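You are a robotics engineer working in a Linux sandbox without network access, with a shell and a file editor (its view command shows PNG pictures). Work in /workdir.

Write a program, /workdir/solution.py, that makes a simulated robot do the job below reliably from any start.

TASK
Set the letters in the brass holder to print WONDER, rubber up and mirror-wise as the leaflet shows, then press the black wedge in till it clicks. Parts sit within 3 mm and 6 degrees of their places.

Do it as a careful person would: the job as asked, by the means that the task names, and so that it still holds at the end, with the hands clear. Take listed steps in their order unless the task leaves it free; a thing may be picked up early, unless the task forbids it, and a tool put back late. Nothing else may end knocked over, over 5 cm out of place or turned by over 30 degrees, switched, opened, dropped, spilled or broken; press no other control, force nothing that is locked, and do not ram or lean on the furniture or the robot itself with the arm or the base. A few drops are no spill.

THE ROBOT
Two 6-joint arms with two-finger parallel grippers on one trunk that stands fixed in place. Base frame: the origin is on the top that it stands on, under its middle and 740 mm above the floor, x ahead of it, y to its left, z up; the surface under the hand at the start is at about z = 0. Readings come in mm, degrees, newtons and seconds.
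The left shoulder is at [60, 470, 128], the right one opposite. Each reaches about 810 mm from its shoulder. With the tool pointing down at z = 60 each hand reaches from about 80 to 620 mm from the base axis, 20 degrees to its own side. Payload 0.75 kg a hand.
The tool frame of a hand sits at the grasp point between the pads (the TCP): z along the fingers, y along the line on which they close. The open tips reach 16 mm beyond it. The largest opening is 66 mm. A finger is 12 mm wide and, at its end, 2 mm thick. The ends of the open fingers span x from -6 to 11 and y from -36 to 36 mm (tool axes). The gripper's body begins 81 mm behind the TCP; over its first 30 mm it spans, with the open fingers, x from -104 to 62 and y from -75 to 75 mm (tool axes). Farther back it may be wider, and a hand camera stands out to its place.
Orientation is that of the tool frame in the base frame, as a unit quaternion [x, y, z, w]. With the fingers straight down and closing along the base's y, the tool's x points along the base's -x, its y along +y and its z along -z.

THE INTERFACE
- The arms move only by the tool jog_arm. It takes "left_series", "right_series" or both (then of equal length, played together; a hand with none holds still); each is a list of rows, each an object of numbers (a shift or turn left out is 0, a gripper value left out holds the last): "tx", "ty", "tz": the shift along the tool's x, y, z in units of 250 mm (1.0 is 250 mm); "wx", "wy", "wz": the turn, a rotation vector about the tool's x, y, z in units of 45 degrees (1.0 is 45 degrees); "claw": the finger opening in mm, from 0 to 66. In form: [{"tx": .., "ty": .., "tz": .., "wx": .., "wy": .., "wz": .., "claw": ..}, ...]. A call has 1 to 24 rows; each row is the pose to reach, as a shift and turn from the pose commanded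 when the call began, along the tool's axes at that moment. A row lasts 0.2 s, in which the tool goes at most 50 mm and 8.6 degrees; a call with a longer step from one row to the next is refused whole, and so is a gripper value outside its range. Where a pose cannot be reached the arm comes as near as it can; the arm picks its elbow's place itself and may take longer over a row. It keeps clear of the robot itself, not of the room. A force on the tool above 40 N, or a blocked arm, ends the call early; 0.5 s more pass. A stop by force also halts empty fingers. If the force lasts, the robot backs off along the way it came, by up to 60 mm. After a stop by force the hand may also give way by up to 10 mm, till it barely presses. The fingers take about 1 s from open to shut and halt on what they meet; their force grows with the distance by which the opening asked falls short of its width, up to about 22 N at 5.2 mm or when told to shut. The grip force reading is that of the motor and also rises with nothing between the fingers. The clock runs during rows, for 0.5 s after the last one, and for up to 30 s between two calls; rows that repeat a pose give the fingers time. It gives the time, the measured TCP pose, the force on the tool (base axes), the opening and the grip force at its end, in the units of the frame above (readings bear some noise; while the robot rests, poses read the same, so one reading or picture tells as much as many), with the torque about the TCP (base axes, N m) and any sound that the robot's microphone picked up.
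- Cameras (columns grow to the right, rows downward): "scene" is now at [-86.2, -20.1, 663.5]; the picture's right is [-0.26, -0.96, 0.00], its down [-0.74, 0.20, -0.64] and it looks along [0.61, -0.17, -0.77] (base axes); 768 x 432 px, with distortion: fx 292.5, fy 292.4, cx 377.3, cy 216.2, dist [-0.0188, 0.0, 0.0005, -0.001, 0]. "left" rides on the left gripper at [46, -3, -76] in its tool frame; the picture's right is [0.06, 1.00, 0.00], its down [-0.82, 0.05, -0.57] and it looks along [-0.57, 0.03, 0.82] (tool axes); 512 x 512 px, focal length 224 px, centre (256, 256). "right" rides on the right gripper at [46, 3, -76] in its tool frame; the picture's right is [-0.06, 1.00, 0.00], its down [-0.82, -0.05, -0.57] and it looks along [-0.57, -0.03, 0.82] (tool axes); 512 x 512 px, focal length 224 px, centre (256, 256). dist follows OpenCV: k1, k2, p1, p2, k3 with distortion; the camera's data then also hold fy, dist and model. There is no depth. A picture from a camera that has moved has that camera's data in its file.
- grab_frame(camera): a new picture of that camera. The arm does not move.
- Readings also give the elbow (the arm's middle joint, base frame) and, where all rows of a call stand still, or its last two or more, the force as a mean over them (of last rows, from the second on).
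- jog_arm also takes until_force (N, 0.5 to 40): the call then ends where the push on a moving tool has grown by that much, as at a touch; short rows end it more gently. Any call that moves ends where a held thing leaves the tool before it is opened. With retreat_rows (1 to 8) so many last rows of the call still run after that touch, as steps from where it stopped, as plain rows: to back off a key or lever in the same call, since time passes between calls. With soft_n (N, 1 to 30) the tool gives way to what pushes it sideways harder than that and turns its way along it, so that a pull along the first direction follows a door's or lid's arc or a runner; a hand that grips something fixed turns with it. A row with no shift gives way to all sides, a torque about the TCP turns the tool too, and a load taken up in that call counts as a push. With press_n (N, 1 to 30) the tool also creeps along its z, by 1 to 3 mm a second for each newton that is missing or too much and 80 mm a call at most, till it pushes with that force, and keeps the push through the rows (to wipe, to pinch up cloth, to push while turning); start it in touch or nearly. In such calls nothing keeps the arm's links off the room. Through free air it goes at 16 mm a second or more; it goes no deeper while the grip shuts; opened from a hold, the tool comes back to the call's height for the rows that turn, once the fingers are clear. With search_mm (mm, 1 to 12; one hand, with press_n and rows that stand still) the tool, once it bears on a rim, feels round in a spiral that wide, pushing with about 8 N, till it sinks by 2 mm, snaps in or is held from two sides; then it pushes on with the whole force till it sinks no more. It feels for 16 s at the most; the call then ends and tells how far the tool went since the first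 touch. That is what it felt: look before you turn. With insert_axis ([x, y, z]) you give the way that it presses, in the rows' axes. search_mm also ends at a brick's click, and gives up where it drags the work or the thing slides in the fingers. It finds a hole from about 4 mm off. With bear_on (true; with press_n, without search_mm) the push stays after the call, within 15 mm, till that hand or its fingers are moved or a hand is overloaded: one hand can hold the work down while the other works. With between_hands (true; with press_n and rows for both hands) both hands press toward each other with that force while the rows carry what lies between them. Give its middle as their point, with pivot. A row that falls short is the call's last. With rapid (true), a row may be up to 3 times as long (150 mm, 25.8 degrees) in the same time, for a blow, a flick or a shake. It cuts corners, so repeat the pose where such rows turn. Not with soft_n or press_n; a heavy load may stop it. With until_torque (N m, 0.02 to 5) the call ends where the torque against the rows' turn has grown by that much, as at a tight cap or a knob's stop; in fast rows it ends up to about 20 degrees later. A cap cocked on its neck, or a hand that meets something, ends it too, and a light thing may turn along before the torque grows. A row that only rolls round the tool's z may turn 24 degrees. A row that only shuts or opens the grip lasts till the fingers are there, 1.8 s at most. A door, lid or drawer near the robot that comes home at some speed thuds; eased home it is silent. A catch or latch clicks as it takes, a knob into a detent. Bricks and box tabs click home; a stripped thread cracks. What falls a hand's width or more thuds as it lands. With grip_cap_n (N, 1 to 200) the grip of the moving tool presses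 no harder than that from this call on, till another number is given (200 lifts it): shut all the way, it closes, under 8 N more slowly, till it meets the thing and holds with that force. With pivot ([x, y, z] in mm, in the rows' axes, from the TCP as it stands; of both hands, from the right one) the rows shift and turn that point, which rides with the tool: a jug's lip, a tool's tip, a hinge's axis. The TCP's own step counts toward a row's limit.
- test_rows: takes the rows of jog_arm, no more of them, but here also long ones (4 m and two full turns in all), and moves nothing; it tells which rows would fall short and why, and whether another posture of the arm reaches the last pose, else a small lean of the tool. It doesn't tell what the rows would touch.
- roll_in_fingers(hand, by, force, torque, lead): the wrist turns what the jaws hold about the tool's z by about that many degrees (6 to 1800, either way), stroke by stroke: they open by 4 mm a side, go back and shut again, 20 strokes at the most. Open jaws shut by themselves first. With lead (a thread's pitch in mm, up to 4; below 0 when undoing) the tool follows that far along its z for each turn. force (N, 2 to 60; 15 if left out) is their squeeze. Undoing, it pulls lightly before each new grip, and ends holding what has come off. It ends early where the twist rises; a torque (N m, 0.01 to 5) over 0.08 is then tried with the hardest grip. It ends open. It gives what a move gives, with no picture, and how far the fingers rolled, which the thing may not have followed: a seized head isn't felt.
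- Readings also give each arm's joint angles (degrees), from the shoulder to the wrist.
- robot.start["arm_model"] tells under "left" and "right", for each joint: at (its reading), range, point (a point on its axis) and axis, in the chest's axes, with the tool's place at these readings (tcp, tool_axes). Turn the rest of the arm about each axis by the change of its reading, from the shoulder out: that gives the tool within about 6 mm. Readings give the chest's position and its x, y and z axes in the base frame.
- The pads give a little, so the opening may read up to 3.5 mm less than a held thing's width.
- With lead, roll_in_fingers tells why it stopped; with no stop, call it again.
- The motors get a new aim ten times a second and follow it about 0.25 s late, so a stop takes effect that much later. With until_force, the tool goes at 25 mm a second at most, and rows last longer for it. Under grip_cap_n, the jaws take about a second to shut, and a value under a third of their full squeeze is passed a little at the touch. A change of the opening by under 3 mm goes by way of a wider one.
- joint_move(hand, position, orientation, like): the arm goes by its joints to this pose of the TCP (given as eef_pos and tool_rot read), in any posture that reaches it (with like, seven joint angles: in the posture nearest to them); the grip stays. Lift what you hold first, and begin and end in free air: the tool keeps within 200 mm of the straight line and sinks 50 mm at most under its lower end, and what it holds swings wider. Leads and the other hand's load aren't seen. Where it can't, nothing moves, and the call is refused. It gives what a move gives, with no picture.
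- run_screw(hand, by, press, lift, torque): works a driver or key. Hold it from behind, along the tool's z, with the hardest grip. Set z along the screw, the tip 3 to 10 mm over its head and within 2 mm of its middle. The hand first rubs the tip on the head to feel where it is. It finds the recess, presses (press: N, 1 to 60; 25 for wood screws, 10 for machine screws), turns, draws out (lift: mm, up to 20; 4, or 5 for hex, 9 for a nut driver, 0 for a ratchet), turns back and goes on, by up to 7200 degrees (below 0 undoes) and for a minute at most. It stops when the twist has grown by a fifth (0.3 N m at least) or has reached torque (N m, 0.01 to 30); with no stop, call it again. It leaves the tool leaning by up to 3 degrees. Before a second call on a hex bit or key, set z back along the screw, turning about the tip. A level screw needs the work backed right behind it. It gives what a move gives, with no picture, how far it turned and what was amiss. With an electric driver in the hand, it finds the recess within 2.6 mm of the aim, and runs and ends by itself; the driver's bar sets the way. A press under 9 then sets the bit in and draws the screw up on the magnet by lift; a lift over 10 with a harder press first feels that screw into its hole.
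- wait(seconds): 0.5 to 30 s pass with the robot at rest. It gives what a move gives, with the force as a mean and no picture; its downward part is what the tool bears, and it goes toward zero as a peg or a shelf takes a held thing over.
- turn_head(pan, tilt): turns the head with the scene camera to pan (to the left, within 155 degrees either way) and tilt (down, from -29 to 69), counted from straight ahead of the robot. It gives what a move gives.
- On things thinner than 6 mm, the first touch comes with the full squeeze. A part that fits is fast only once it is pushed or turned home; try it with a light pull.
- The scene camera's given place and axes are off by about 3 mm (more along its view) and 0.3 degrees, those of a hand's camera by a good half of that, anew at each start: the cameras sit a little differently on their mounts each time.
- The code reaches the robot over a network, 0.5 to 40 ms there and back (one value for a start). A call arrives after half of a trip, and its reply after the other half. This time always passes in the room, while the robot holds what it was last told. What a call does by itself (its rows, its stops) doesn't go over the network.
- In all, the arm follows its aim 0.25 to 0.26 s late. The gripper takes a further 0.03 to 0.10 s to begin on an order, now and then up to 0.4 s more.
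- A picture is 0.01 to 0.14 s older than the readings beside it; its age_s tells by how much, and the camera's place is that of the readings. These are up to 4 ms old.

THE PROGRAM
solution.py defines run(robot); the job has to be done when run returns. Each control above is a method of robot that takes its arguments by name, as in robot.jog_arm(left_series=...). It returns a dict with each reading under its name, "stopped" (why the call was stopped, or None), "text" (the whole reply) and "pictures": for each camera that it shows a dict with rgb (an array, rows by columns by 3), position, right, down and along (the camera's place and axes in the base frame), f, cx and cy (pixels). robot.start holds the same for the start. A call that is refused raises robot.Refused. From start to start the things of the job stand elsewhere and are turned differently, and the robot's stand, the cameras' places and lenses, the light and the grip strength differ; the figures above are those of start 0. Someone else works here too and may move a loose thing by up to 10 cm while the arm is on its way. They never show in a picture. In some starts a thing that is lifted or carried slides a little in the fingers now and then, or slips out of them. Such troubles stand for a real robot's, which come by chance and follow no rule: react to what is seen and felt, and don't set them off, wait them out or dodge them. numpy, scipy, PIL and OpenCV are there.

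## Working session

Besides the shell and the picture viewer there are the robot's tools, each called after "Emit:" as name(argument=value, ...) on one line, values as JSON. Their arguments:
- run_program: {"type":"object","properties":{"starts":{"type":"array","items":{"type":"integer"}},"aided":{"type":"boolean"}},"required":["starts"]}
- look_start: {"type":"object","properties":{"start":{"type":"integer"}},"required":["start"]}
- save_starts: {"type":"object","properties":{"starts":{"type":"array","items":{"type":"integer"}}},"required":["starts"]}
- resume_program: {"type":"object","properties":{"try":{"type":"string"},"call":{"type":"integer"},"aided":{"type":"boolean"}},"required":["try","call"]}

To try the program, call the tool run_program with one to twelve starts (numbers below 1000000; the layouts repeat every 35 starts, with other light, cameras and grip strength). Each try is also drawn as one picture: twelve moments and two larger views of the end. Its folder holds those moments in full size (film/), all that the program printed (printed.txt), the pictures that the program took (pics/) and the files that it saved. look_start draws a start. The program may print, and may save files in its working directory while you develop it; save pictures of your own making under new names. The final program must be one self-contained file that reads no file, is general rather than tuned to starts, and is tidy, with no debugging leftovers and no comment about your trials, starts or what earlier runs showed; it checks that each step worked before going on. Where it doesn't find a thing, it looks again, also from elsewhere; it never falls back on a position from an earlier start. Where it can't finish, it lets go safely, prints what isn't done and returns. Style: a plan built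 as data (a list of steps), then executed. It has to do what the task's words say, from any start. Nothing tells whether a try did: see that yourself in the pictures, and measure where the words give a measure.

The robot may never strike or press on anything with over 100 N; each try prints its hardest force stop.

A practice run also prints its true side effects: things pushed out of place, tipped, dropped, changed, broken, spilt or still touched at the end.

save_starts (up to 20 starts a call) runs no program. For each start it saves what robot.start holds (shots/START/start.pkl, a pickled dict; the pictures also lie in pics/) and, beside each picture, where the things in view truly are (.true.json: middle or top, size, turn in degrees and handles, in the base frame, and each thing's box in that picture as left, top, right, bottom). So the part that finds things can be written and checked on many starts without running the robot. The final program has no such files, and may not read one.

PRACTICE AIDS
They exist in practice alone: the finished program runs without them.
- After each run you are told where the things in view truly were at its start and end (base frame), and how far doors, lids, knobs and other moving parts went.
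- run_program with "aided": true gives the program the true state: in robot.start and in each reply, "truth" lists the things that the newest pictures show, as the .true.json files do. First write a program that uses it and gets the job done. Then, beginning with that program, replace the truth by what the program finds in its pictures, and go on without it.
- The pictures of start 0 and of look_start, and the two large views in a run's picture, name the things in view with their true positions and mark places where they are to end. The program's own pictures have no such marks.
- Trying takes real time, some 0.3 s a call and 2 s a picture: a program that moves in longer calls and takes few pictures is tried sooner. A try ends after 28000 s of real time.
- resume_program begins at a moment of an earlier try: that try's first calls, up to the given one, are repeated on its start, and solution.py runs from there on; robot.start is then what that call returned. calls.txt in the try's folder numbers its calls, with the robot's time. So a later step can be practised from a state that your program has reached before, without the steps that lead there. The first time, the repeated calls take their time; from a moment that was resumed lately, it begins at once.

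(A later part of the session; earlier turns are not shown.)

```bash
cd /workdir && sed -n 1,300p parts/p5*
```

```text
# ---------------------------------------------------------------------------------------- the job

HOVER = 58.0                                     # a carried piece's foot over the holder's base
ENTRY_SIDE, ENTRY_ROLL = 3.5, 5.0                # a piece enters with one edge of its foot first
SLIDES = sorted(itertools.product((0, 4, -4, 8, -8), (0, 6), (0, 16, -16, 32, -32)),
                key=lambda slide: np.abs(slide) @ (4, 2, 1))     # in the fingers: x, z and pitch
EMPTY = 3.0                                      # the opening of fingers that are shut on nothing
ATTEMPTS = 10


class Job:
    def __init__(self, robot):
        self.robot, self.sounds = robot, []
        self.arms = {hand: Arm(robot, hand, self.sounds) for hand in SIDE}
        self.room, self.arm = Room(self.arms), self.arms["left"]
        self.held, self.hold = None, None        # the piece in the hand, and the tool's pose on it
        self.direct = False                      # whether this hold is the one to set it with
        self.entry = 1                           # the side of the channel to enter from
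        self.stale = False                       # whether things may have moved since the survey

    # ------------------------------------------------------------------------------------ moving

    def travel(self, goal, claw=None):
        arm = self.arm
        opening = max(arm.value("grip_width"), claw or 0)
        arm.follow(self.room.route(arm.hand, goal, opening), claw)
        self.check_grip()

    def rise(self, height):
        tool = self.arm.tool()
        self.arm.glide(lifted(self.arm.hand, tool, height), lifted(self.arm.hand, tool, height / 2))

    def park(self):
        home = upright(395, SHOULDER[self.arm.hand][1], 0, 230) @ DOWN
        if apart(home, self.arm.tool()) > 30:
            self.travel(home)

    def use(self, hand):
        """Give the table to one arm."""
        if hand != self.arm.hand:
            self.park()
            self.arm = self.arms[hand]
            self.arm.adrift = True               # a stop of one arm resets the other's command too

    def open_fingers(self):
        self.arm.grip(min(self.arm.value("grip_width") + 13, WIDE))

    def release(self):
        """Ease off, let go and lift the hand away."""
        self.arm.glide(self.arm.tool())
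        self.open_fingers()
        self.held = None
        self.rise(55)

    def check_grip(self):
        if self.held and self.arm.value("grip_width") < EMPTY:
            raise Trouble(f"the {self.held} has left the fingers")

    # ----------------------------------------------------------------------------------- looking

    def survey(self):
        """Look over the table with the head, the arms out of the way."""
        self.park()
        for pan, tilt in ((-20, 62), (0, 66), (-40, 58)):
            self.robot.turn_head(pan=pan, tilt=tilt)
            picture = self.robot.grab_frame(camera="scene")["pictures"]["scene"]
            if self.room.survey(View(picture, camera_pose(picture))):
                self.stale = False
                return
        raise Trouble("the holder is not in sight")

    def level(self, view, place, spread):
        """Learn the hand's tilt from a thing that lies flat; gives that thing's true pose."""
        spread = place[:3, :3] @ np.diag(np.square(spread)) @ place[:3, :3].T
        return self.arm.learn(view, righting(place), spread) @ place

    def study(self):
        """Take a picture with the hand and note the loose pieces in it."""
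        view = self.arm.look()
        for _, fit in self.room.read(view, self.arm.tilt_doubt())[:1]:
            distance = np.linalg.norm(view.camera[:3, 3] - carry(fit.pose, (0, 0, RUBBER_TOP)))
            if distance < 200:
                self.level(view, fit.pose, ((distance / 140) ** 2, (distance / 140) ** 2, 100))
        return view, self.room.notice(view, self.arm.tilt_doubt())

    def visit(self, point, distance, **options):
        """Bring a hand's camera over a point; tells whether that can be done."""
        found = self.room.viewpoint(self.arm, point, distance, **options)
        if found:
            self.use(found[0])
            self.travel(found[1], 60)
        return bool(found)

    def find(self, name):
        """Look at the unknown things, into the holder and then all over, till a piece is found."""
        for search, *how in ((self.search_table, 160), (self.search_holder,),
                             (self.search_table, 130), (self.search_table, 160, True)):
            if name not in self.room.pieces:
                if self.stale:
                    self.survey()
                search(name, *how)
                self.stale = name not in self.room.pieces
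        if name not in self.room.pieces:
            raise Trouble(f"the {name} is nowhere to be seen")

    def search_table(self, name, distance, all_over=False):
        """Look at one spot after the other; a tumbled piece counts only where none stands."""
        room, visited, fallen = self.room, [], []
        shades = room.shades * all_over
        while name not in room.pieces:
            spots = [spot for spot in room.strangers()
                     if all(np.linalg.norm(spot - done) > 20 for done in visited)]
            if not spots and (fallen or not shades):
                break
            spots.sort(key=lambda spot: (spot[1] > 150, apart(pose(spot), self.arm.tool())))
            visited.append((spots or shades).pop(0))
            if self.visit(visited[-1] + (0, 0, 12), distance):
                view, patches = self.study()
                tilt = self.arm.tilt_doubt()
                fits = [view.make_out(SHAPES[name], lying(name, spot, RESTS[1:]), tilt, 0.7)
                        for spot in patches * (name in room.touched - {WEDGE})
                        if view.shows(spot, 15)]
                fallen += filter(None, fits)
        if name not in room.pieces and fallen:
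            room.note(name, max(fallen, key=weight_of).pose)

    def search_holder(self, name):
        """Look at the holder from two sides, and take off a piece that has fallen onto it."""
        room, view = self.room, self.view_holder()
        if name in room.touched and name not in room.pieces:
            traces, first = room.traces(view, name), direction(room.holder[:3, 3], view.camera)
            traces *= room.traces(self.view_holder(lambda way: way @ first < 0.9), name)
            if traces.max() > 0.3 and name not in room.pieces:
                level = NEAR_HOLDER[:, 2] == NEAR_HOLDER[np.argmax(traces), 2]
                point = NEAR_HOLDER[level & (traces > 0.7 * traces.max())].mean(0)
                self.grab(name, carry(room.holder, point))

    def view_wedge(self):
        """Look at the wedge along its depth, as only this shows which of its ends is tapered."""
        room = self.room
        for _ in range(3):
            depth = room.pieces[WEDGE][:3, 1]
            if not self.visit(room.middle(WEDGE), 135, suits=lambda way: abs(way @ depth) > 0.42):
                return
            room.lose(WEDGE)
            self.study()
            if WEDGE in room.pieces and abs(room.pieces[WEDGE][:3, 1] @ depth) > 0.8:
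                return
            self.find(WEDGE)

    def sight_piece(self, view, name, guess):
        """The exact pose of a loose piece that lies about where it is thought to."""
        whole = view.make_out(SHAPES[name], [guess], self.arm.tilt_doubt(), 0.7)
        fit = whole or view.make_out(TOPS[name], [guess], self.arm.tilt_doubt(), 0.55)
        if not fit:
            self.room.lose(name)
            raise Trouble(f"the {name} is not where it was")
        doubt = 1 if whole and name != WEDGE else 4
        piece = self.level(view, fit.pose, doubt + 100 * np.round(abs(fit.pose[2, :3])))
        return turned(piece, righting(piece), SHAPES[name].middle + 9 * piece[2, :3])

    def sight_hold(self, view, on_brass=False):
        """See how the piece sits in the fingers; tells whether that could be made out."""
        name, free, fits = self.held, abs(self.hold[:3, 1]), []
        blind, piece = view.blind * (name == WEDGE), inverse(self.hold)
        if on_brass and name == WEDGE:
            self.sight_wedge(view)
            return True
        if on_brass and view.fit(TOPS[name], view.tool @ piece, [0.01] * 6, (2,), blind).share > 0.68:
            return True
        for x, z, pitch in SLIDES:
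            guess = view.tool @ shift(x, 0, z + 12) @ turn(y=pitch) @ shift(z=-12) @ piece
            fit = view.fit(SHAPES[name], guess, np.r_[1 + 7 * free, 4 - 3 * free], blind=blind,
                           on_brass=on_brass)
            legible = name != WEDGE and carry(inverse(fit.pose), view.camera[:3, 3])[2] > 55
            score = (fit.share + (view.reads(name, fit.pose) if legible else 0.75)
                     - angle_between(view.tool @ piece, fit.pose) / 150)
            fits.append((score, fit))
            if score > 1.62:
                break
        score, fit = max(fits, key=lambda pair: pair[0])
        if fit.share < 0.55 or score < 1.15:
            return False
        self.hold = inverse(fit.pose) @ view.tool
        return True

    def sight_wedge(self, view):
        """Before dark things the held wedge shows little more than how far it has slid down."""
        fits = []
        for play, z in itertools.product((0.01, 1.5), (0, 2.5, 5, 7.5)):
            guess = view.tool @ inverse(self.hold) @ shift(z=-z)
            fit = view.fit(SHAPES[WEDGE], guess, (0.01, play, 0.01, play, 0.01, 1.5), (2, 2))
            fits.append((fit.share - play / 8 - z / 50, fit))
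        score, fit = max(fits, key=lambda pair: pair[0])
        if score > 0.5:
            self.hold = inverse(fit.pose) @ view.tool

    def sight_holder(self, view, search=True):
        """Find the holder in a hand's picture, or without a search, only trim its pose."""
        room, blind, tilt = self.room, view.blind.copy(), self.arm.tilt_doubt()
        by_row = bool(self.held)                 # a piece is set by the row, wherever that stands
        guess, shape = room.holder, FilledHolder(len(room.row[:LETTERS]), room.slack, by_row)
        if self.held:
            view.cover(blind, carry(view.tool @ inverse(self.hold), SHAPES[self.held].corners))
        shows_roll = search and len(room.row) > 1
        roll = max(tilt, 1.5) if shows_roll else 0.3 * tilt
        if search:
            places = nudges(guess, range(-24, 25, 6), range(-24, 25, 3), range(-9, 10, 3))
            alongs, spread = sorted(range(-30, 31, 5), key=abs), (roll, tilt, 5, 5, 5, 5)
        else:
            places = nudges(guess, [0], range(-6, 7), [0])
            alongs, spread = [0], (roll, tilt, 2, 1, 5, 3)
        found = view.best_outline(shape, places, blind, 4)
        found, fits = found @ shift(carry(inverse(found), guess[:3, 3])[0]), []
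        for x in alongs:
            fit = view.fit(shape, found @ shift(x), spread, (8, 6, 4, 3, 2, 2), blind)
            legibility = room.legibility(view, fit.pose, blind) if by_row else 0.5
            merit = (fit.share + min(fit.across, 6) / 30 + legibility / 2
                     - np.square((fit.pose - found)[:3, 3] / (60, 60, 40)).sum())
            fits.append((merit, fit))
            if merit > 1.39:
                break
        _, fit = max(fits, key=lambda pair: pair[0])
        if not search and fit.count < 8 and (fit.share > 0.6 or not fit.count):
            return
        if fit.share < 0.6 or search and (fit.count < 20 or fit.across < 4):
            self.stale = search
            raise Trouble("the holder is not where it was")
        doubt = max(1, 70 / fit.count) ** 2
        holder = self.level(view, fit.pose, (1.5 * doubt if shows_roll else 100, doubt, 100))
        near = np.clip(carry(inverse(holder), view.camera[:3, 3])[0], -60, 60)
        room.holder = turned(holder, righting(holder), (near, 0, RIM))

    def view_holder(self, suits=None):
        """A picture of the whole holder from above."""
        headings = yaw_of(self.room.holder) + np.array([90, -90, 65, -65, 115, -115])
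        if not self.visit(carry(self.room.holder, (0, 0, RIM)), 190, headings=headings, suits=suits):
            raise Trouble("no hand gets over the holder")
        view = self.arm.look()
        self.sight_holder(view)
        self.room.notice(view, self.arm.tilt_doubt())
        return view

    def shortfall(self, view, letter):
        """How far from its place a picture shows a letter of the row; None if it is not there."""
        seat = self.room.holder @ shift(slot(letter), 0, FLOOR)
        places = nudges(seat, np.arange(-4, self.room.slack + 14, 0.5), (-1.5, 0, 1.5), [0])
        matches = [view.reads(letter, place) for place in places]
        if max(matches) > 0.55:
            return carry(inverse(seat), places[np.argmax(matches), :3, 3])[0]
        return None

    # ---------------------------------------------------------------------------------- handling

    def pick(self, name):
        """Take a piece up; where it lies otherwise than planned for, only note how."""
        room = self.room
        if any(room.in_holder(spot, 40) for spot in room.strangers()):
            self.view_holder()
        self.find(name)
        if name == WEDGE and name in room.touched:
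            self.view_wedge()
        planned = room.pieces[name]
        way = room.best_pick(name, planned)
        if way is None:
            if self.visit(room.middle(name), 130):
                self.study()
            else:
                room.forget(name)
            raise Trouble(f"no hand gets at the {name}")
        hand, hold, self.direct = way
        self.use(hand)
        arm, width = self.arm, grasp_width(name, hold)
        room.failed.append((hand, planned @ hold))
        self.travel(lifted(hand, planned @ hold, LOOK_HEIGHT), width + 13)
        view, _ = self.study()
        if name not in room.pieces:
            self.stale = True
            raise Trouble(f"the {name} is no longer there")
        piece = room.pieces[name]
        if name in TWO_WAY and angle_between(piece, planned) > 90:
            piece = piece @ turn(z=180)
        if apart(piece, planned) > 30 or angle_between(piece, planned) > 20:
            return
        piece = self.sight_piece(view, name, piece)
        if room.table_strain(hand, name, piece, hold, leeway=8) == np.inf:
            return
        arm.settle(raised(hand, piece @ hold, LAST_LOOK), 2.5, 2)
        piece = self.sight_piece(arm.look(), name, piece)
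        room.touched.add(name)
        if arm.settle(piece @ hold, 1.3, 4) > 4.5:
            raise Trouble(f"the fingers do not get round the {name}")
        if not self.take(name, piece, width + 5):
            room.lose(name)
            raise Trouble(f"the fingers do not close on the {name}")
        room.forget(name)
        self.direct &= self.sight_hold(arm.look()) and arm.value("grip_width") > DEPTH - 5
```

```bash
cd /workdir && sed -n 301,600p parts/p5*
```

```text
    def grab(self, name, point):
        """Try to lift whatever lies at a point near the holder, and leave it on the table."""
        room = self.room
        if not (way := room.best_grab(name, point)):
            return
        hand, piece, hold = way
        self.use(hand)
        room.failed.append((hand, piece @ hold))
        self.travel(self.lookout(lifted(hand, piece @ hold, 55)), WIDE)
        piece = inverse(room.holder) @ piece
        self.sight_holder(self.arm.look())
        piece = room.holder @ piece
        self.arm.settle(lifted(hand, piece @ hold, 45), 2.5, 2)
        if (all(self.arm.settle(raised(hand, piece @ hold, z), 1.3, 3) < 4 for z in (20, 10, 0))
                and self.take(name, piece, HOLDER_WIDTH - 2)):
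            self.direct = False
            self.put_down()
            room.lose(name)
        else:
            self.rise(55)

    def take(self, name, piece, widest):
        """Shut the fingers; if what they meet is not too wide for the piece, lift it."""
        arm, before = self.arm, self.arm.value("grip_width")
        hold = inverse(piece) @ arm.tool()
        arm.grip(0)
        if not EMPTY < arm.value("grip_width") < widest:
            arm.grip(before)
            return False
        self.held, self.hold = name, gripped(name, hold, arm.value("grip_width"))
        self.room.failed.clear()
        self.rise(60)
        self.check_grip()
        return True

    def put_down(self):
        """Stand the held piece on a free part of the table, from where it can be set."""
        arm, name = self.arm, self.held
        goal = self.room.stopover(arm.hand, name, self.hold, arm.tool() @ inverse(self.hold))
        if goal is None:
            raise Trouble(f"there is no room to put the {name} down")
        self.travel(lifted(arm.hand, goal @ self.hold, 45))
        sure = self.sight_hold(arm.look())
        top = 7 if sure else 17
        arm.settle(shift(z=top) @ goal @ self.hold, 2, 3)
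        for z in np.arange(top - 7, -15, -2.5):
            height = arm.tool()[2, 3]
            arm.push(shift(z=z) @ goal @ self.hold)
            if height - arm.tool()[2, 3] < 1.2 and self.bears():
                break
        self.check_grip()
        self.room.note(name, goal)
        self.room.stopovers.append(name)
        if not sure:
            self.room.lose(name)
        self.release()

    def lookout(self, tool):
        """The least shift along the holder that has the camera over an end of it or of the row."""
        arm, room, options = self.arm, self.room, []
        marks = [(x * HOLDER_LENGTH / 2, 0, RIM) for x in (-1, 1)]
        marks += [(row_end(count) + room.slack, 0, FLOOR + RUBBER_TOP)
                  for count in {0, len(room.row[:LETTERS])} if room.row]
        for x in range(-120, 121, 5):
            place = within_reach(arm.hand, shift(*x * room.holder[:3, 0]) @ tool)
            camera = inverse(room.holder) @ place @ arm.mount
            _, down, along = carry(inverse(camera), marks).T
            off_centre = abs(np.degrees(np.arctan2(down, along)) + 36)
            off_centre[:2] += 100 * (camera[0, 3] * np.array([-1, 1]) > HOLDER_LENGTH / 2 - 6)
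            options.append((max(off_centre.min(), 5) + abs(x) / 25, place))
        return next((place for _, place in sorted(options, key=lambda option: option[0])
                     if room.strain(arm.hand, [place], DEPTH, FIXED) < 2.5), tool)

    def insert(self, setting):
        """Bring the held piece over the channel, let it down and close it up to the row."""
        arm, room, name = self.arm, self.room, self.held

        def at(z, y=0.0, roll=0.0, x=setting.entry):
            foot = shift(x, self.entry * y, z) @ turn(x=self.entry * roll)
            return room.holder @ foot @ setting.facing @ self.hold

        def look(search):
            view = arm.look()
            if not self.sight_hold(view, on_brass=True):
                self.direct = False
                raise Trouble(f"the {name} does not sit right in the fingers")
            self.sight_holder(view, search)

        self.travel(self.lookout(at(HOVER)))
        look(True)
        if not room.setting(arm.hand, name, self.hold, leeway=8):
            return
        arm.settle(at(HOVER - 6), 2, 2)
        arm.settle(at(RIM + 7, ENTRY_SIDE, ENTRY_ROLL), 2, 2)
        if self.foot()[2] > RIM + 13:
            raise Trouble(f"something is in the way of the {name}")
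        look(False)
        arm.settle(at(RIM + 4, ENTRY_SIDE, ENTRY_ROLL), 1, 4)
        self.direct = name != WEDGE              # a wedge that jams is taken up afresh
        self.enter(at)
        if name == WEDGE:
            self.press_home()
        else:
            self.close_up(at, setting.end)
            self.check_grip()
        room.slack = (setting.end - slot(name)) * (name != WEDGE)
        room.row.append(name)
        self.release()

    def enter(self, at):
        """Dip one edge of the foot into the channel, slide to the far wall, straighten and sink."""
        arm, name = self.arm, self.held
        for deeper in (0, 2, 4):
            arm.push(at(RIM - 3 - deeper, ENTRY_SIDE, ENTRY_ROLL))
            if self.foot()[2] < RIM - 2 or self.bears():
                break
        height = self.foot()[2] - 0.7
        side = np.inf
        for beyond in (1.5, 4, 7, 10):
            arm.push(at(height, -beyond, ENTRY_ROLL))
            before, side = side, self.entry * self.foot()[1]
            if side < 1.6 or side < 3.2 and before - side < 1:
                break
        side, stride = side - 1, 3.5
        for _ in range(6):
            height = self.foot()[2]
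            arm.push(at(max(height - stride, FLOOR - 1), side))
            sunk, side = height - self.foot()[2], self.entry * self.foot()[1]
            if self.foot()[2] < FLOOR + 2 or sunk < 1.5 and self.bears():
                break
            stride = 4.5 if self.bears() else 7
        highest = FLOOR + (6 if name == WEDGE else 4.5)
        if self.foot()[2] > highest:
            self.sight_hold(arm.look(), on_brass=True)
        if self.foot()[2] > highest and not self.latched():
            self.entry = -self.entry
            raise Trouble(f"the {name} does not go down into the channel")

    def close_up(self, at, end):
        """Push the held letter along the channel, and the row before it."""
        _, side, height = self.foot() * (1, self.entry, 1)
        for beyond in (3.5, 7, 11):
            if self.foot()[0] > end + 2.5:
                self.arm.push(at(height + 1, side, x=self.foot()[0]),
                              at(height + 1, side, x=end - beyond))
        if self.foot()[2] > height + 2.5:
            self.arm.push(at(height, side, x=self.foot()[0] - 1))

    def press_home(self):
        """Press the held wedge down, harder and harder, till it clicks and stays in when let go."""
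        arm = self.arm
        for _ in range(3):
            tool = arm.tool()
            for depth in np.arange(2, 18, 1.5):
                if not self.latched() and not self.bears(22):
                    arm.push(shift(z=-depth) @ tool)
            self.open_fingers()
            if self.latched():
                return
            arm.settle(shift(*2 * self.room.holder[:2, 0], 1) @ tool, 1, 3)     # away from the row
            self.hold = self.hold @ inverse(tool) @ arm.tool()
            arm.grip(0)
        raise Trouble("the wedge does not click")

    def latched(self):
        """Whether the wedge has been heard to click in, and not to come loose since."""
        heard = " ".join(self.sounds)
        return heard.rfind("snap") > heard.rfind("pop")

    def bears(self, force=4.5):
        return self.arm.value("force")[2] > force

    def foot(self):
        """Where the held piece's foot is in the holder's frame."""
        return (inverse(self.room.holder) @ self.arm.tool() @ inverse(self.hold))[:3, 3]

    def recover(self):
        """Get the hand into free air, and make sure of what it holds."""
        if self.held == WEDGE and self.latched():
            self.open_fingers()
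            self.room.row = list(ROW)
        if self.held in self.room.row:
            self.release()
        if self.held and self.arm.value("grip_width") < EMPTY:
            self.open_fingers()
            self.room.lose(self.held)
            self.held, self.stale = None, True
        if self.arm.tool()[2, 3] < 80:
            self.rise(90 - self.arm.tool()[2, 3])

    # ------------------------------------------------------------------------------------- steps

    def take_stock(self):
        """Clear the view, find the holder and see which of its ends takes the wedge."""
        for hand in SIDE:
            self.use(hand)
            self.park()
            if not self.arm.calibrate():
                raise Trouble(f"the {hand} camera does not show its fingers")
        self.survey()
        view = self.view_holder()
        patch = np.array(list(itertools.product(range(-4, 5), range(-4, 5), [FLOOR])))
        plain, marked = (view.sample(view.channels[..., YELLOW], carry(
            self.room.holder, patch + (x, 0, 0))).mean() for x in (-MARK, MARK))
        if min(plain, marked) > 0.6 * max(plain, marked):
            raise Trouble("the wedge's place does not show in the holder")
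        if plain < marked:
            self.room.holder = self.room.holder @ turn(z=180)

    def set_piece(self, name):
        """Bring the row as far as this piece, and see that it is right."""
        room = self.room
        for _ in range(16):
            if self.stale:
                self.survey()
            if name in room.row:
                return self.check_row()
            if not self.held:
                self.pick(ROW[len(room.row)])
            elif self.direct and (setting := room.setting(self.arm.hand, self.held, self.hold, 8)):
                self.insert(setting)
            else:
                self.put_down()
        raise Trouble(f"the {name} cannot be brought to the holder")

    def check_row(self):
        """See that the pieces are there and leave room; if not, the last one is to be set again."""
        room, view = self.room, self.view_holder()
        if WEDGE in room.row and not self.latched():
            room.lose(room.row.pop())
            raise Trouble("the wedge has come loose")
        for letter in room.row[:LETTERS]:
            if view.shows(carry(room.seat(letter), (0, 0, GLYPH_TOP)), 9):
                short = self.shortfall(view, letter)
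                if short is None or short > most_slack(room.row[-1]) + 4.5:
                    room.lose(room.row.pop())
                    raise Trouble(f"the {letter} is not in its place")
                if letter == room.row[-1]:
                    room.slack = max(0.0, short)

    def let_go(self):
        """Leave off safely: nothing in the hand, and the hand out of the way."""
        for action in (self.recover, self.put_down, self.park):
            try:
                if self.held or action != self.put_down:
                    action()
            except (Trouble, self.robot.Refused) as trouble:
                print(f"While letting go: {trouble}.")


Step = namedtuple("Step", "words action arguments", defaults=[()])
PLAN = [
    Step("find the holder and the wedge's place in it", Job.take_stock),
    *(Step(f"set the {name}", Job.set_piece, (name,)) for name in ROW[:LETTERS]),
    Step("press the wedge in till it clicks", Job.set_piece, (WEDGE,)),
    Step("take the hands away", Job.park),
]


def carry_out(job, step):
    """Try a step until it has worked; tells whether it has."""
    for attempt in range(ATTEMPTS):
        try:
            if attempt:
                job.recover()
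            step.action(job, *step.arguments)
            return True
        except (Trouble, job.robot.Refused) as trouble:
            print(f"Trying to {step.words}: {trouble}.")
    return False


def run(robot):
    job = Job(robot)
    for number, step in enumerate(PLAN):
        if not carry_out(job, step):
            job.let_go()
            print("Not done: " + "; ".join(left.words for left in PLAN[number:]) + ".")
            return
    print("WONDER is set and the wedge has clicked.")
```

```bash
cd /workdir && cat dl.sh pic.py off.py harness.py sab_drop.py mk.sh; ls runs | tail -8; ls runs/032* | head -30
```

```text
#!/bin/bash
# dl.sh run.start : short log of drops
d=$(ls -d runs/$(printf %03d ${1%.*})_start${1#*.}); echo "== $d"
grep "DROP\|grab\|search_holder ->\|view_wedge\|!!\|STOP\|pick ->\|take -> .* False\|HEARD\|UNSURE" $d/res.txt | cut -c1-${2:-170}
# pic.py run:n1,n2 run:n3 ... : montage of the pictures taken by (or last before) those call numbers
import sys,pickle,glob,cv2
from mont import mont
def files(run):
    st,log=pickle.load(open(f'runs/{run}/log.pkl','rb'))
    fs=sorted((f for f in glob.glob(f'runs/{run}/pics/*.png') if not f.split('/')[-1].startswith('000')),key=lambda f:int(f.split('/')[-1].split('_')[0]))
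    ns=[l[0] for l in log if l[1]=='grab_frame']
    return dict(zip(ns,fs[len(fs)-len(ns):]))
def full(run): return run if '_' in run else sorted(glob.glob(f'runs/{int(run.split(".")[0]):03d}_start{run.split(".")[1]}'))[0][5:]
if __name__=='__main__':
    ims=[]
    for a in sys.argv[1:]:
        run,ns=a.split(':'); F=files(full(run))
        for n in ns.split(','):
            k=max(k for k in F if k<=int(n)); im=cv2.imread(F[k]); im=im[:330,56:456] if im.shape[0]==512 else cv2.resize(im[:,120:644],(400,330)); im=im.copy(); cv2.putText(im,run+':'+str(k),(5,20),0,0.6,(0,255,0),2); ims.append(im)
    mont(ims,min(4 if len(ims)>6 or len(ims)==4 else 3,len(ims)),'my/m1.png',1 if len(ims)>2 else 1.5)
# offline helpers: rebuild views of a logged run
import sys,pickle,re,time,json,cv2; sys.path.insert(0,'/workdir')
from core import *
from pic import files,full
from mont import mont
np.set_printoptions(suppress=True,precision=1,linewidth=200)
class Run:
    def __init__(s,run):
        s.run=run=full(run); s.F=files(run); s.start,s.log=pickle.load(open(f'runs/{run}/log.pkl','rb')); s.Refused=Exception
        s.arms={h:Arm(s,h,[]) for h in SIDE}; s.lines=open(f'runs/{run}/res.txt').read().splitlines()
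        for h in SIDE:
            n=[n for n in s.F if h in s.F[n]][0]; s.at(n); s.arms[h].calibrate()
    def at(s,n):
        f=s.F[n]; j=json.load(open(f.replace('.png','.json'))); j['rgb']=cv2.imread(f)[...,::-1].copy(); s.p=j
        rep=[l[3] for l in s.log if l[0]<n and 'clock' in l[3] and 'right_eef_pos' in l[3]]
        for a in s.arms.values(): a.reply=rep[-1] if rep else s.start
        s.hand='left' if 'left' in f else 'right'
    def grab_frame(s,camera): return {'pictures':{camera:s.p}}
    def view(s,n):
        s.at(n); return s.arms[s.hand].look()
    def truth(s,n):
        return {t['name']:t for t in [l for l in s.log if l[0]==n][0][3].get('truth') or []}
def overlay(v,shape,place,blind=None,brass=False,box=(200,140,310,280),k=3,label=''):
    x0,y0,x1,y1=box
    im=cv2.resize(np.uint8(np.clip(v.rgb[y0:y1,x0:x1,::-1],0,255)),None,fx=k,fy=k,interpolation=cv2.INTER_CUBIC)
    pts,ways,ch=v.edge_points(shape,place,blind)
    if len(pts):
        e,o,c=v.find_edges(place,pts,ways,ch,2,brass)
        for p,q,ok in zip(v.project(carry(place,pts)),e,c):
            cv2.circle(im,tuple(np.int32((p-(x0,y0)+.5)*k)),2,(0,255,0) if ok and np.linalg.norm(p-q)<1 else (0,0,255),-1)
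    cv2.putText(im,label,(5,20),0,0.6,(255,0,0),2); return im


# ======================= DEV HARNESS =======================
import os, sys, pickle, time, traceback
np.set_printoptions(suppress=True, precision=1, linewidth=200)
NAMES={c:f'letter {c.lower()} stamp' for c in 'WONDERAS'}; NAMES['wedge']='locking wedge'; NAMES['holder']='brass letter holder'
class Logged:
    def __init__(s,r): s.r=r; s.start=r.start; s.Refused=r.Refused; s.log=[]; s.n=0; s.last=r.start; s.truth={}; s.hook=None; s.take(r.start)
    def take(s,out):
        for t in out.get('truth') or []: s.truth[t['name']]=t
    def __getattr__(s,name):
        def f(**k):
            if s.hook: s.hook(name,k)
            out=getattr(s.r,name)(**k); s.n+=1
            if name=='grab_frame': say('  pic',max(os.listdir('pics'),key=lambda f:int(f.split('_')[0])) if os.path.isdir('pics') else '') if 0 else None
            if 'clock' in out: s.last=out
            if name=='grab_frame': s.take(out)
            if name!='test_rows' and 'short' in out['text']: say('SHORT',[l for l in out['text'].splitlines() if 'short' in l])
            if 'leant' in out['text']: say('LEANT',[l for l in out['text'].splitlines() if 'leant' in l])
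            if out.get('heard'): say('HEARD',out['heard'],out.get('right_force'),out.get('left_force'))
            if out.get('stopped'): say('STOP',out['stopped'])
            s.log.append((s.n,name,k,{a:b for a,b in out.items() if a!='pictures'})); return out
        return f
R=None; OUT=None; DEPTHS=[0]
def say(*a): print('%3d %5.0f'%(R.n,R.last['clock']),' '*DEPTHS[0],*a,file=OUT,flush=True)
def tpose(name):
    t=R.truth.get(NAMES[name]); return t and upright(*t['centre'][:2],t['yaw'],t['foot_top_z'][0])
def trel(name):
    h,p=tpose('holder'),tpose(name)
    if h is None or p is None: return ''
    return 'TRUE %s dxyz %s yaw %.0f tilt %s'%(name,carry(inverse(h),p[:3,3])-(slot(name),0,0),wrap(yaw_of(p)-yaw_of(h),180 if name in TWO_WAY else 360),R.truth[NAMES[name]]['tilt'])
def desc(m): return '%s %s'%(m[:3,3],spin_of(m))
def trace(cls,name,after=None,before=None):
    f=getattr(cls,name)
    def g(s,*a,**k):
        if before: say(name,before(s,*a,**k))
        DEPTHS[0]+=bool(before)
        try: r=f(s,*a,**k)
        except Trouble as t:
            if before: say('!!',name,t)
            raise
        finally: DEPTHS[0]-=bool(before)
        if after: say(name,'->',after(s,r,*a,**k))
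        return r
    setattr(cls,name,g); return g
def pieces(j): return ' '.join('%s(%d,%d,%d%s)'%(n,p[0,3],p[1,3],yaw_of(p),',L%d'%lean_of(p) if lean_of(p)>5 else '') for n,p in j.room.pieces.items())+' strangers '+str([tuple(np.int32(s[:2]).tolist()) for s in j.room.strangers()])
def rel(j): 
    if not j.held: return desc(j.room.holder)
    m=inverse(j.room.holder)@j.arm.tool()@inverse(j.hold); return 'piece %s %s'%(m[:3,3]-(slot(j.held),0,0),spin_of(m))
def install():
    trace(Job,'pick',before=lambda j,n:n,after=lambda j,r,n:'%s %s w %.1f direct %d hold %s'%(j.held,j.arm.hand,j.arm.value('grip_width'),j.direct,j.held and '%s pitch %.0f'%(j.hold[:3,3],pitch_of(j.hold))))
    trace(Job,'put_down',before=lambda j:j.held,after=lambda j,r:pieces(j))
    trace(Job,'insert',before=lambda j,s:'%s cost %.1f slack %.0f entry %.0f'%(j.held,s.cost,s.end-slot(j.held),s.entry-slot(j.held)))
    trace(Job,'survey',after=lambda j,r:pieces(j)+' H '+desc(j.room.holder))
    trace(Job,'study',after=lambda j,r:pieces(j)+' off '+str(j.arm.offsets))
    trace(Job,'sight_piece',after=lambda j,r,v,n,g:desc(r)+' true '+(desc(tpose(n)) if tpose(n) is not None else ''))
    trace(Job,'sight_holder',after=lambda j,r,*a:rel(j)+' '+(trel(j.held) if j.held else ''))
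    trace(Job,'check_row',after=lambda j,r:'slack %.1f '%j.room.slack+trel(j.room.row[-1]))
    trace(Job,'recover',before=lambda j:'')
    f=View.fit
    def fit(s,shape,guess,spread,*a,**k):
        r=f(s,shape,guess,spread,*a,**k); c=sys._getframe(1).f_code.co_name
        if c in('sight_holder','sight_piece') and r.share<0.8 or c=='make_out' and r.share>0.6 and shape is not SHAPES[WEDGE]: say('  fit',c,'%.2f n%d a%d'%r[1:4],desc(inverse(guess)@r.pose))
        return r
    View.fit=fit
    def recorded(name):
        f=getattr(Job,name)
        def g(s,v,*a,**k):
            r=s.room; REC.append((R.n,name,a,k,dict(camera=v.camera,tool=v.tool,held=s.held,hold=s.hold,holder=r.holder,row=list(r.row),slack=r.slack,tilt=s.arm.tilt_doubt())))
            return f(s,v,*a,**k)
        setattr(Job,name,g)
    for n in ('sight_hold','sight_holder','sight_piece'): recorded(n)
    sh=Job.sight_hold
    def sight_hold(s,v,**k):
        h=s.hold; ok=sh(s,v,**k); d=h@inverse(s.hold)
        if not ok: say('  HOLD UNSURE',k)
        if np.linalg.norm(d[:3,3])>1.5 or angle_between(h,s.hold)>2: say('  SLID',desc(d),k)
        return ok
    Job.sight_hold=sight_hold
    p=Arm.push
    def push(s,*goals):
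        try: p(s,*goals)
        finally:
            j=JOB[0]; say('  push',rel(j) if j.held else (inverse(j.room.holder)@s.tool())[:3,3],'F',j.room.holder[:3,:3].T@s.value('force'),'w',s.value('grip_width'))
    Arm.push=push
    st=Arm.settle
    def settle(s,goal,within,tries):
        n=R.n; d=st(s,goal,within,tries)
        if d>within: say('  settle left %.1f of %.1f after %d'%(d,within,R.n-n))
        return d
    Arm.settle=settle
    ro=Room.route
    def route(s,hand,goal,opening):
        t=ro(s,hand,goal,opening); b=s.balls(); c=[s.clearance(hand,x,opening,b) for x in t[:-1]]
        if min(c)<min(0,c[0],c[-1])-2: say('  TIGHT route %.0f ends %.0f %.0f'%(min(c),c[0],c[-1]))
        return t
    Room.route=route
    i=Job.__init__
    def init(s,r): i(s,r); JOB.append(s)
    Job.__init__=init
JOB=[]; REC=[]
_run=run
def run(robot):
    global R,OUT
    R=Logged(robot); OUT=open('res.txt','w'); install()
    if 'sabotage' in globals(): sabotage(R)
    t=time.process_time()
    try: _run(R)
    finally:
        pickle.dump((R.start,R.log),open('log.pkl','wb')); pickle.dump(REC,open('rec.pkl','wb'))
        print('calls',R.n,'clock',R.last['clock'],'cpu %.0f'%(time.process_time()-t))
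def hrel(name):
    h,t=tpose('holder'),R.truth.get(NAMES[name])
    return '' if h is None or t is None else 'TRUE in holder %s tilt %s'%(carry(inverse(h),t['centre']),t['tilt'])
_install=install
def install():
    _install()
    trace(Job,'grab',before=lambda j,n,p:'%s at %s %s'%(n,carry(inverse(j.room.holder),p),hrel(n)))
    trace(Job,'take',after=lambda j,r,n,*a:'%s %s w %.1f'%(n,r,j.arm.value('grip_width')))
    trace(Job,'search_holder',before=lambda j,n:n,after=lambda j,r,n:hrel(n))
    trace(Job,'view_wedge',after=lambda j,r:'lean %.0f %s %s'%(lean_of(j.room.pieces[WEDGE]),desc(j.room.pieces[WEDGE]),R.truth.get(NAMES[WEDGE]) and [R.truth[NAMES[WEDGE]][k] for k in ('centre','tilt','yaw')]))
    tr=Room.traces
    def traces(r,v,name):
        REC.append((R.n,'stray',(name,),{},dict(camera=v.camera,tool=v.tool,holder=r.holder,row=list(r.row),slack=r.slack,pieces=dict(r.pieces),tilt=1)))
        return tr(r,v,name)
    Room.traces=traces

def sabotage(R):
    import random
    global ATTEMPTS
    ATTEMPTS=12
    rnd=random.Random(int(R.start['left_eef_pos'][0]*10+R.start['right_eef_pos'][1]*100))
    ins=Job.insert; victims=[n for n in ROW if rnd.random()<0.6 or n==WEDGE]
    def insert(j,setting):
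        if j.held not in victims: return ins(j,setting)
        arm,room=j.arm,j.room; name=j.held; victims.remove(name)
        x=rnd.uniform(max(-60,slot(name)-40),min(60,slot(name)+40)); y=rnd.uniform(-8,8)
        goal=room.holder@shift(x,y,rnd.uniform(50,60))@turn(z=rnd.uniform(-25,25))@setting.facing@j.hold
        j.travel(within_reach(arm.hand,goal)); arm.grip(40); arm.grip(40); arm.grip(0)
        say('DROP',name,'%.0f %.0f'%(x,y)); j.check_grip()
    Job.insert=insert
#!/bin/bash
# mk.sh [extra]: dev solution = core + harness (+ sabotage file)
cd /workdir && python3 build.py && cat core.py harness.py $1 > solution.py && python3 -c "import ast;ast.parse(open('solution.py').read())"
031_start3
031_start8
032_start1
032_start11
032_start12
032_start4
032_start7
032_start8
runs/032_start1:
calls.txt
film
film.png
log.pkl
pics
printed.txt
rec.pkl
res.txt
solution.py

runs/032_start11:
calls.txt
film
film.png
log.pkl
pics
printed.txt
rec.pkl
res.txt
solution.py

runs/032_start12:
calls.txt
film
film.png
log.pkl
pics
printed.txt
rec.pkl
```

```bash
cd /workdir && ./dl.sh 32.1 | tail -30; cat runs/032_start1/printed.txt | tail; ls runs/032_start1/pics | tail -12
```

```text
== runs/032_start1
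 28    33  pick -> R right w 20.8 direct 1 hold [-2.6  0.1 32.3] pitch -1
 57    81  pick -> E left w 20.8 direct 0 hold [-0.4  0.  31.7] pitch 0
 77   115  pick -> E right w 20.8 direct 1 hold [-1.2 -0.1 31.5] pitch -0
104   154  pick -> D right w 20.8 direct 1 hold [-3.8 -0.4 33.5] pitch 0
108   160  DROP D -16 7
133   200    grab D at [-23.  -14.7  30. ] TRUE in holder [-23.8 -15.9  34. ] tilt 90
145   218        HOLD UNSURE {}
159   236   search_holder -> TRUE in holder [ -96.1 -109.3   71. ] tilt 91
188   287  pick -> D right w 16.9 direct 0 hold [ 0.2 13.8 24.6] pitch -56
205   315  pick -> D right w 20.8 direct 1 hold [-2.2 -0.1 32.7] pitch -1
234   355  pick -> N right w 20.8 direct 1 hold [-1.4 -0.1 32.5] pitch -0
261   394  pick -> O right w 20.8 direct 1 hold [-0.8 -0.2 33.5] pitch -0
266   403  DROP O -15 6
275   414   STOP stopped in row 5 (right hand): the held thing left the tool; the commanded pose is now the measured one
275   414   !! insert stopped in row 5 (right hand): the held thing left the tool; the commanded pose is now the measured one
351   483   !! pick the holder is not in sight
Trying to set the O: the holder is not in sight.
Trying to set the O: the holder is not in sight.
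Trying to set the O: the holder is not in sight.
Trying to set the O: the holder is not in sight.
Trying to set the O: the holder is not in sight.
Trying to set the O: the holder is not in sight.
Trying to set the O: the holder is not in sight.
Trying to set the O: the holder is not in sight.
Not done: set the O; set the W; press the wedge in till it clicks; take the hands away.
calls 357 clock 487.4 cpu 23
386_scene.json
386_scene.png
388_scene.json
388_scene.png
390_scene.json
390_scene.png
392_scene.json
392_scene.png
394_scene.json
394_scene.png
396_scene.json
396_scene.png
```

View /workdir/runs/032_start1/pics/392_scene.png

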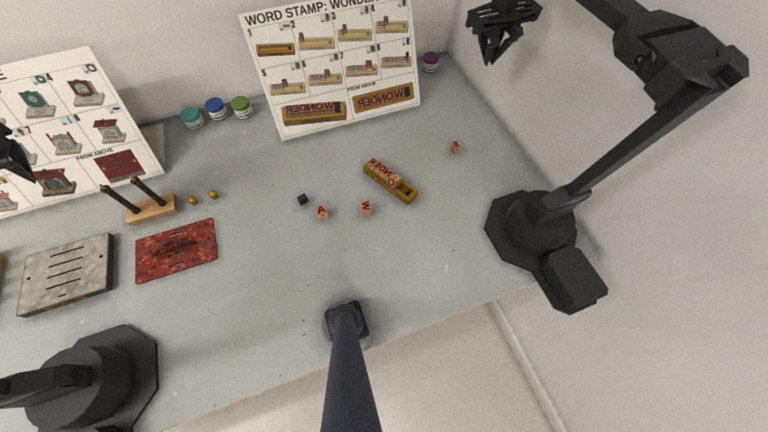

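```bash
cd /workdir && sed -n '/^266/,/^290/p' runs/032_start1/res.txt | cut -c1-220; grep -v "push\|  fit" runs/032_start1/res.txt | sed -n '/^276/,$p' | cut -c1-240 | head -40
```

```text
266   403  DROP O -15 6
266   403  insert O cost 0.0 slack 0 entry 8
268   405     SLID [ -1.   -0.2 -13.4] [-0.2  0.2 -0.6] {'on_brass': True}
268   405   sight_holder -> piece [ 4.8 -2.3 45.6] [-0.2  0.2 -0.5] TRUE O dxyz [ 5.  -2.4 46. ] yaw 0 tilt 1
272   409   sight_holder -> piece [ 7.3  2.9 30.3] [ 5.  -0.5  0. ] TRUE O dxyz [ 6.8  1.2 30. ] yaw 0 tilt 5
274   412     push piece [ 6.3  2.6 20.8] [ 4.4  1.  -0.1] F [-3.3 -1.4  6.8] w 20.8
275   414   STOP stopped in row 5 (right hand): the held thing left the tool; the commanded pose is now the measured one
275   414     push piece [ 7.9 -1.4 18.4] [5.  0.1 0.1] F [-1.2  0.   0.7] w 0.0
275   414   !! insert stopped in row 5 (right hand): the held thing left the tool; the commanded pose is now the measured one
275   414  recover 
285   425  recover 
291   429  recover 
297   433  recover 
303   437  recover 
309   441  recover 
315   446  recover 
321   450  recover 
327   454  recover 
333   458  recover 
337   461  survey -> wedge(322,15,13) S(337,-409,88) A(267,-16,-91) W(240,-119,168) strangers [(302, 233), (323, 227), (255, 227), (412, 221)] H [ 300.7 -206.8   -0.3] [  -0.    -0.  -154.1]
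337   461  pick O
341   469   study -> wedge(322,15,13) S(337,-409,88) A(267,-16,-91) W(240,-119,168) strangers [(302, 233), (323, 227), (255, 227)] off [ 0.   0.6  0.6  0.2  0.6 -0. ]
343   471   study -> wedge(322,15,13) S(337,-409,88) A(267,-16,-91) W(240,-119,168) strangers [(401, 218), (310, 232)] off [ 0.   0.6  0.6  0.2  0.6 -0. ]
351   483   !! pick the holder is not in sight
351   483  recover 
357   487  recover 
```

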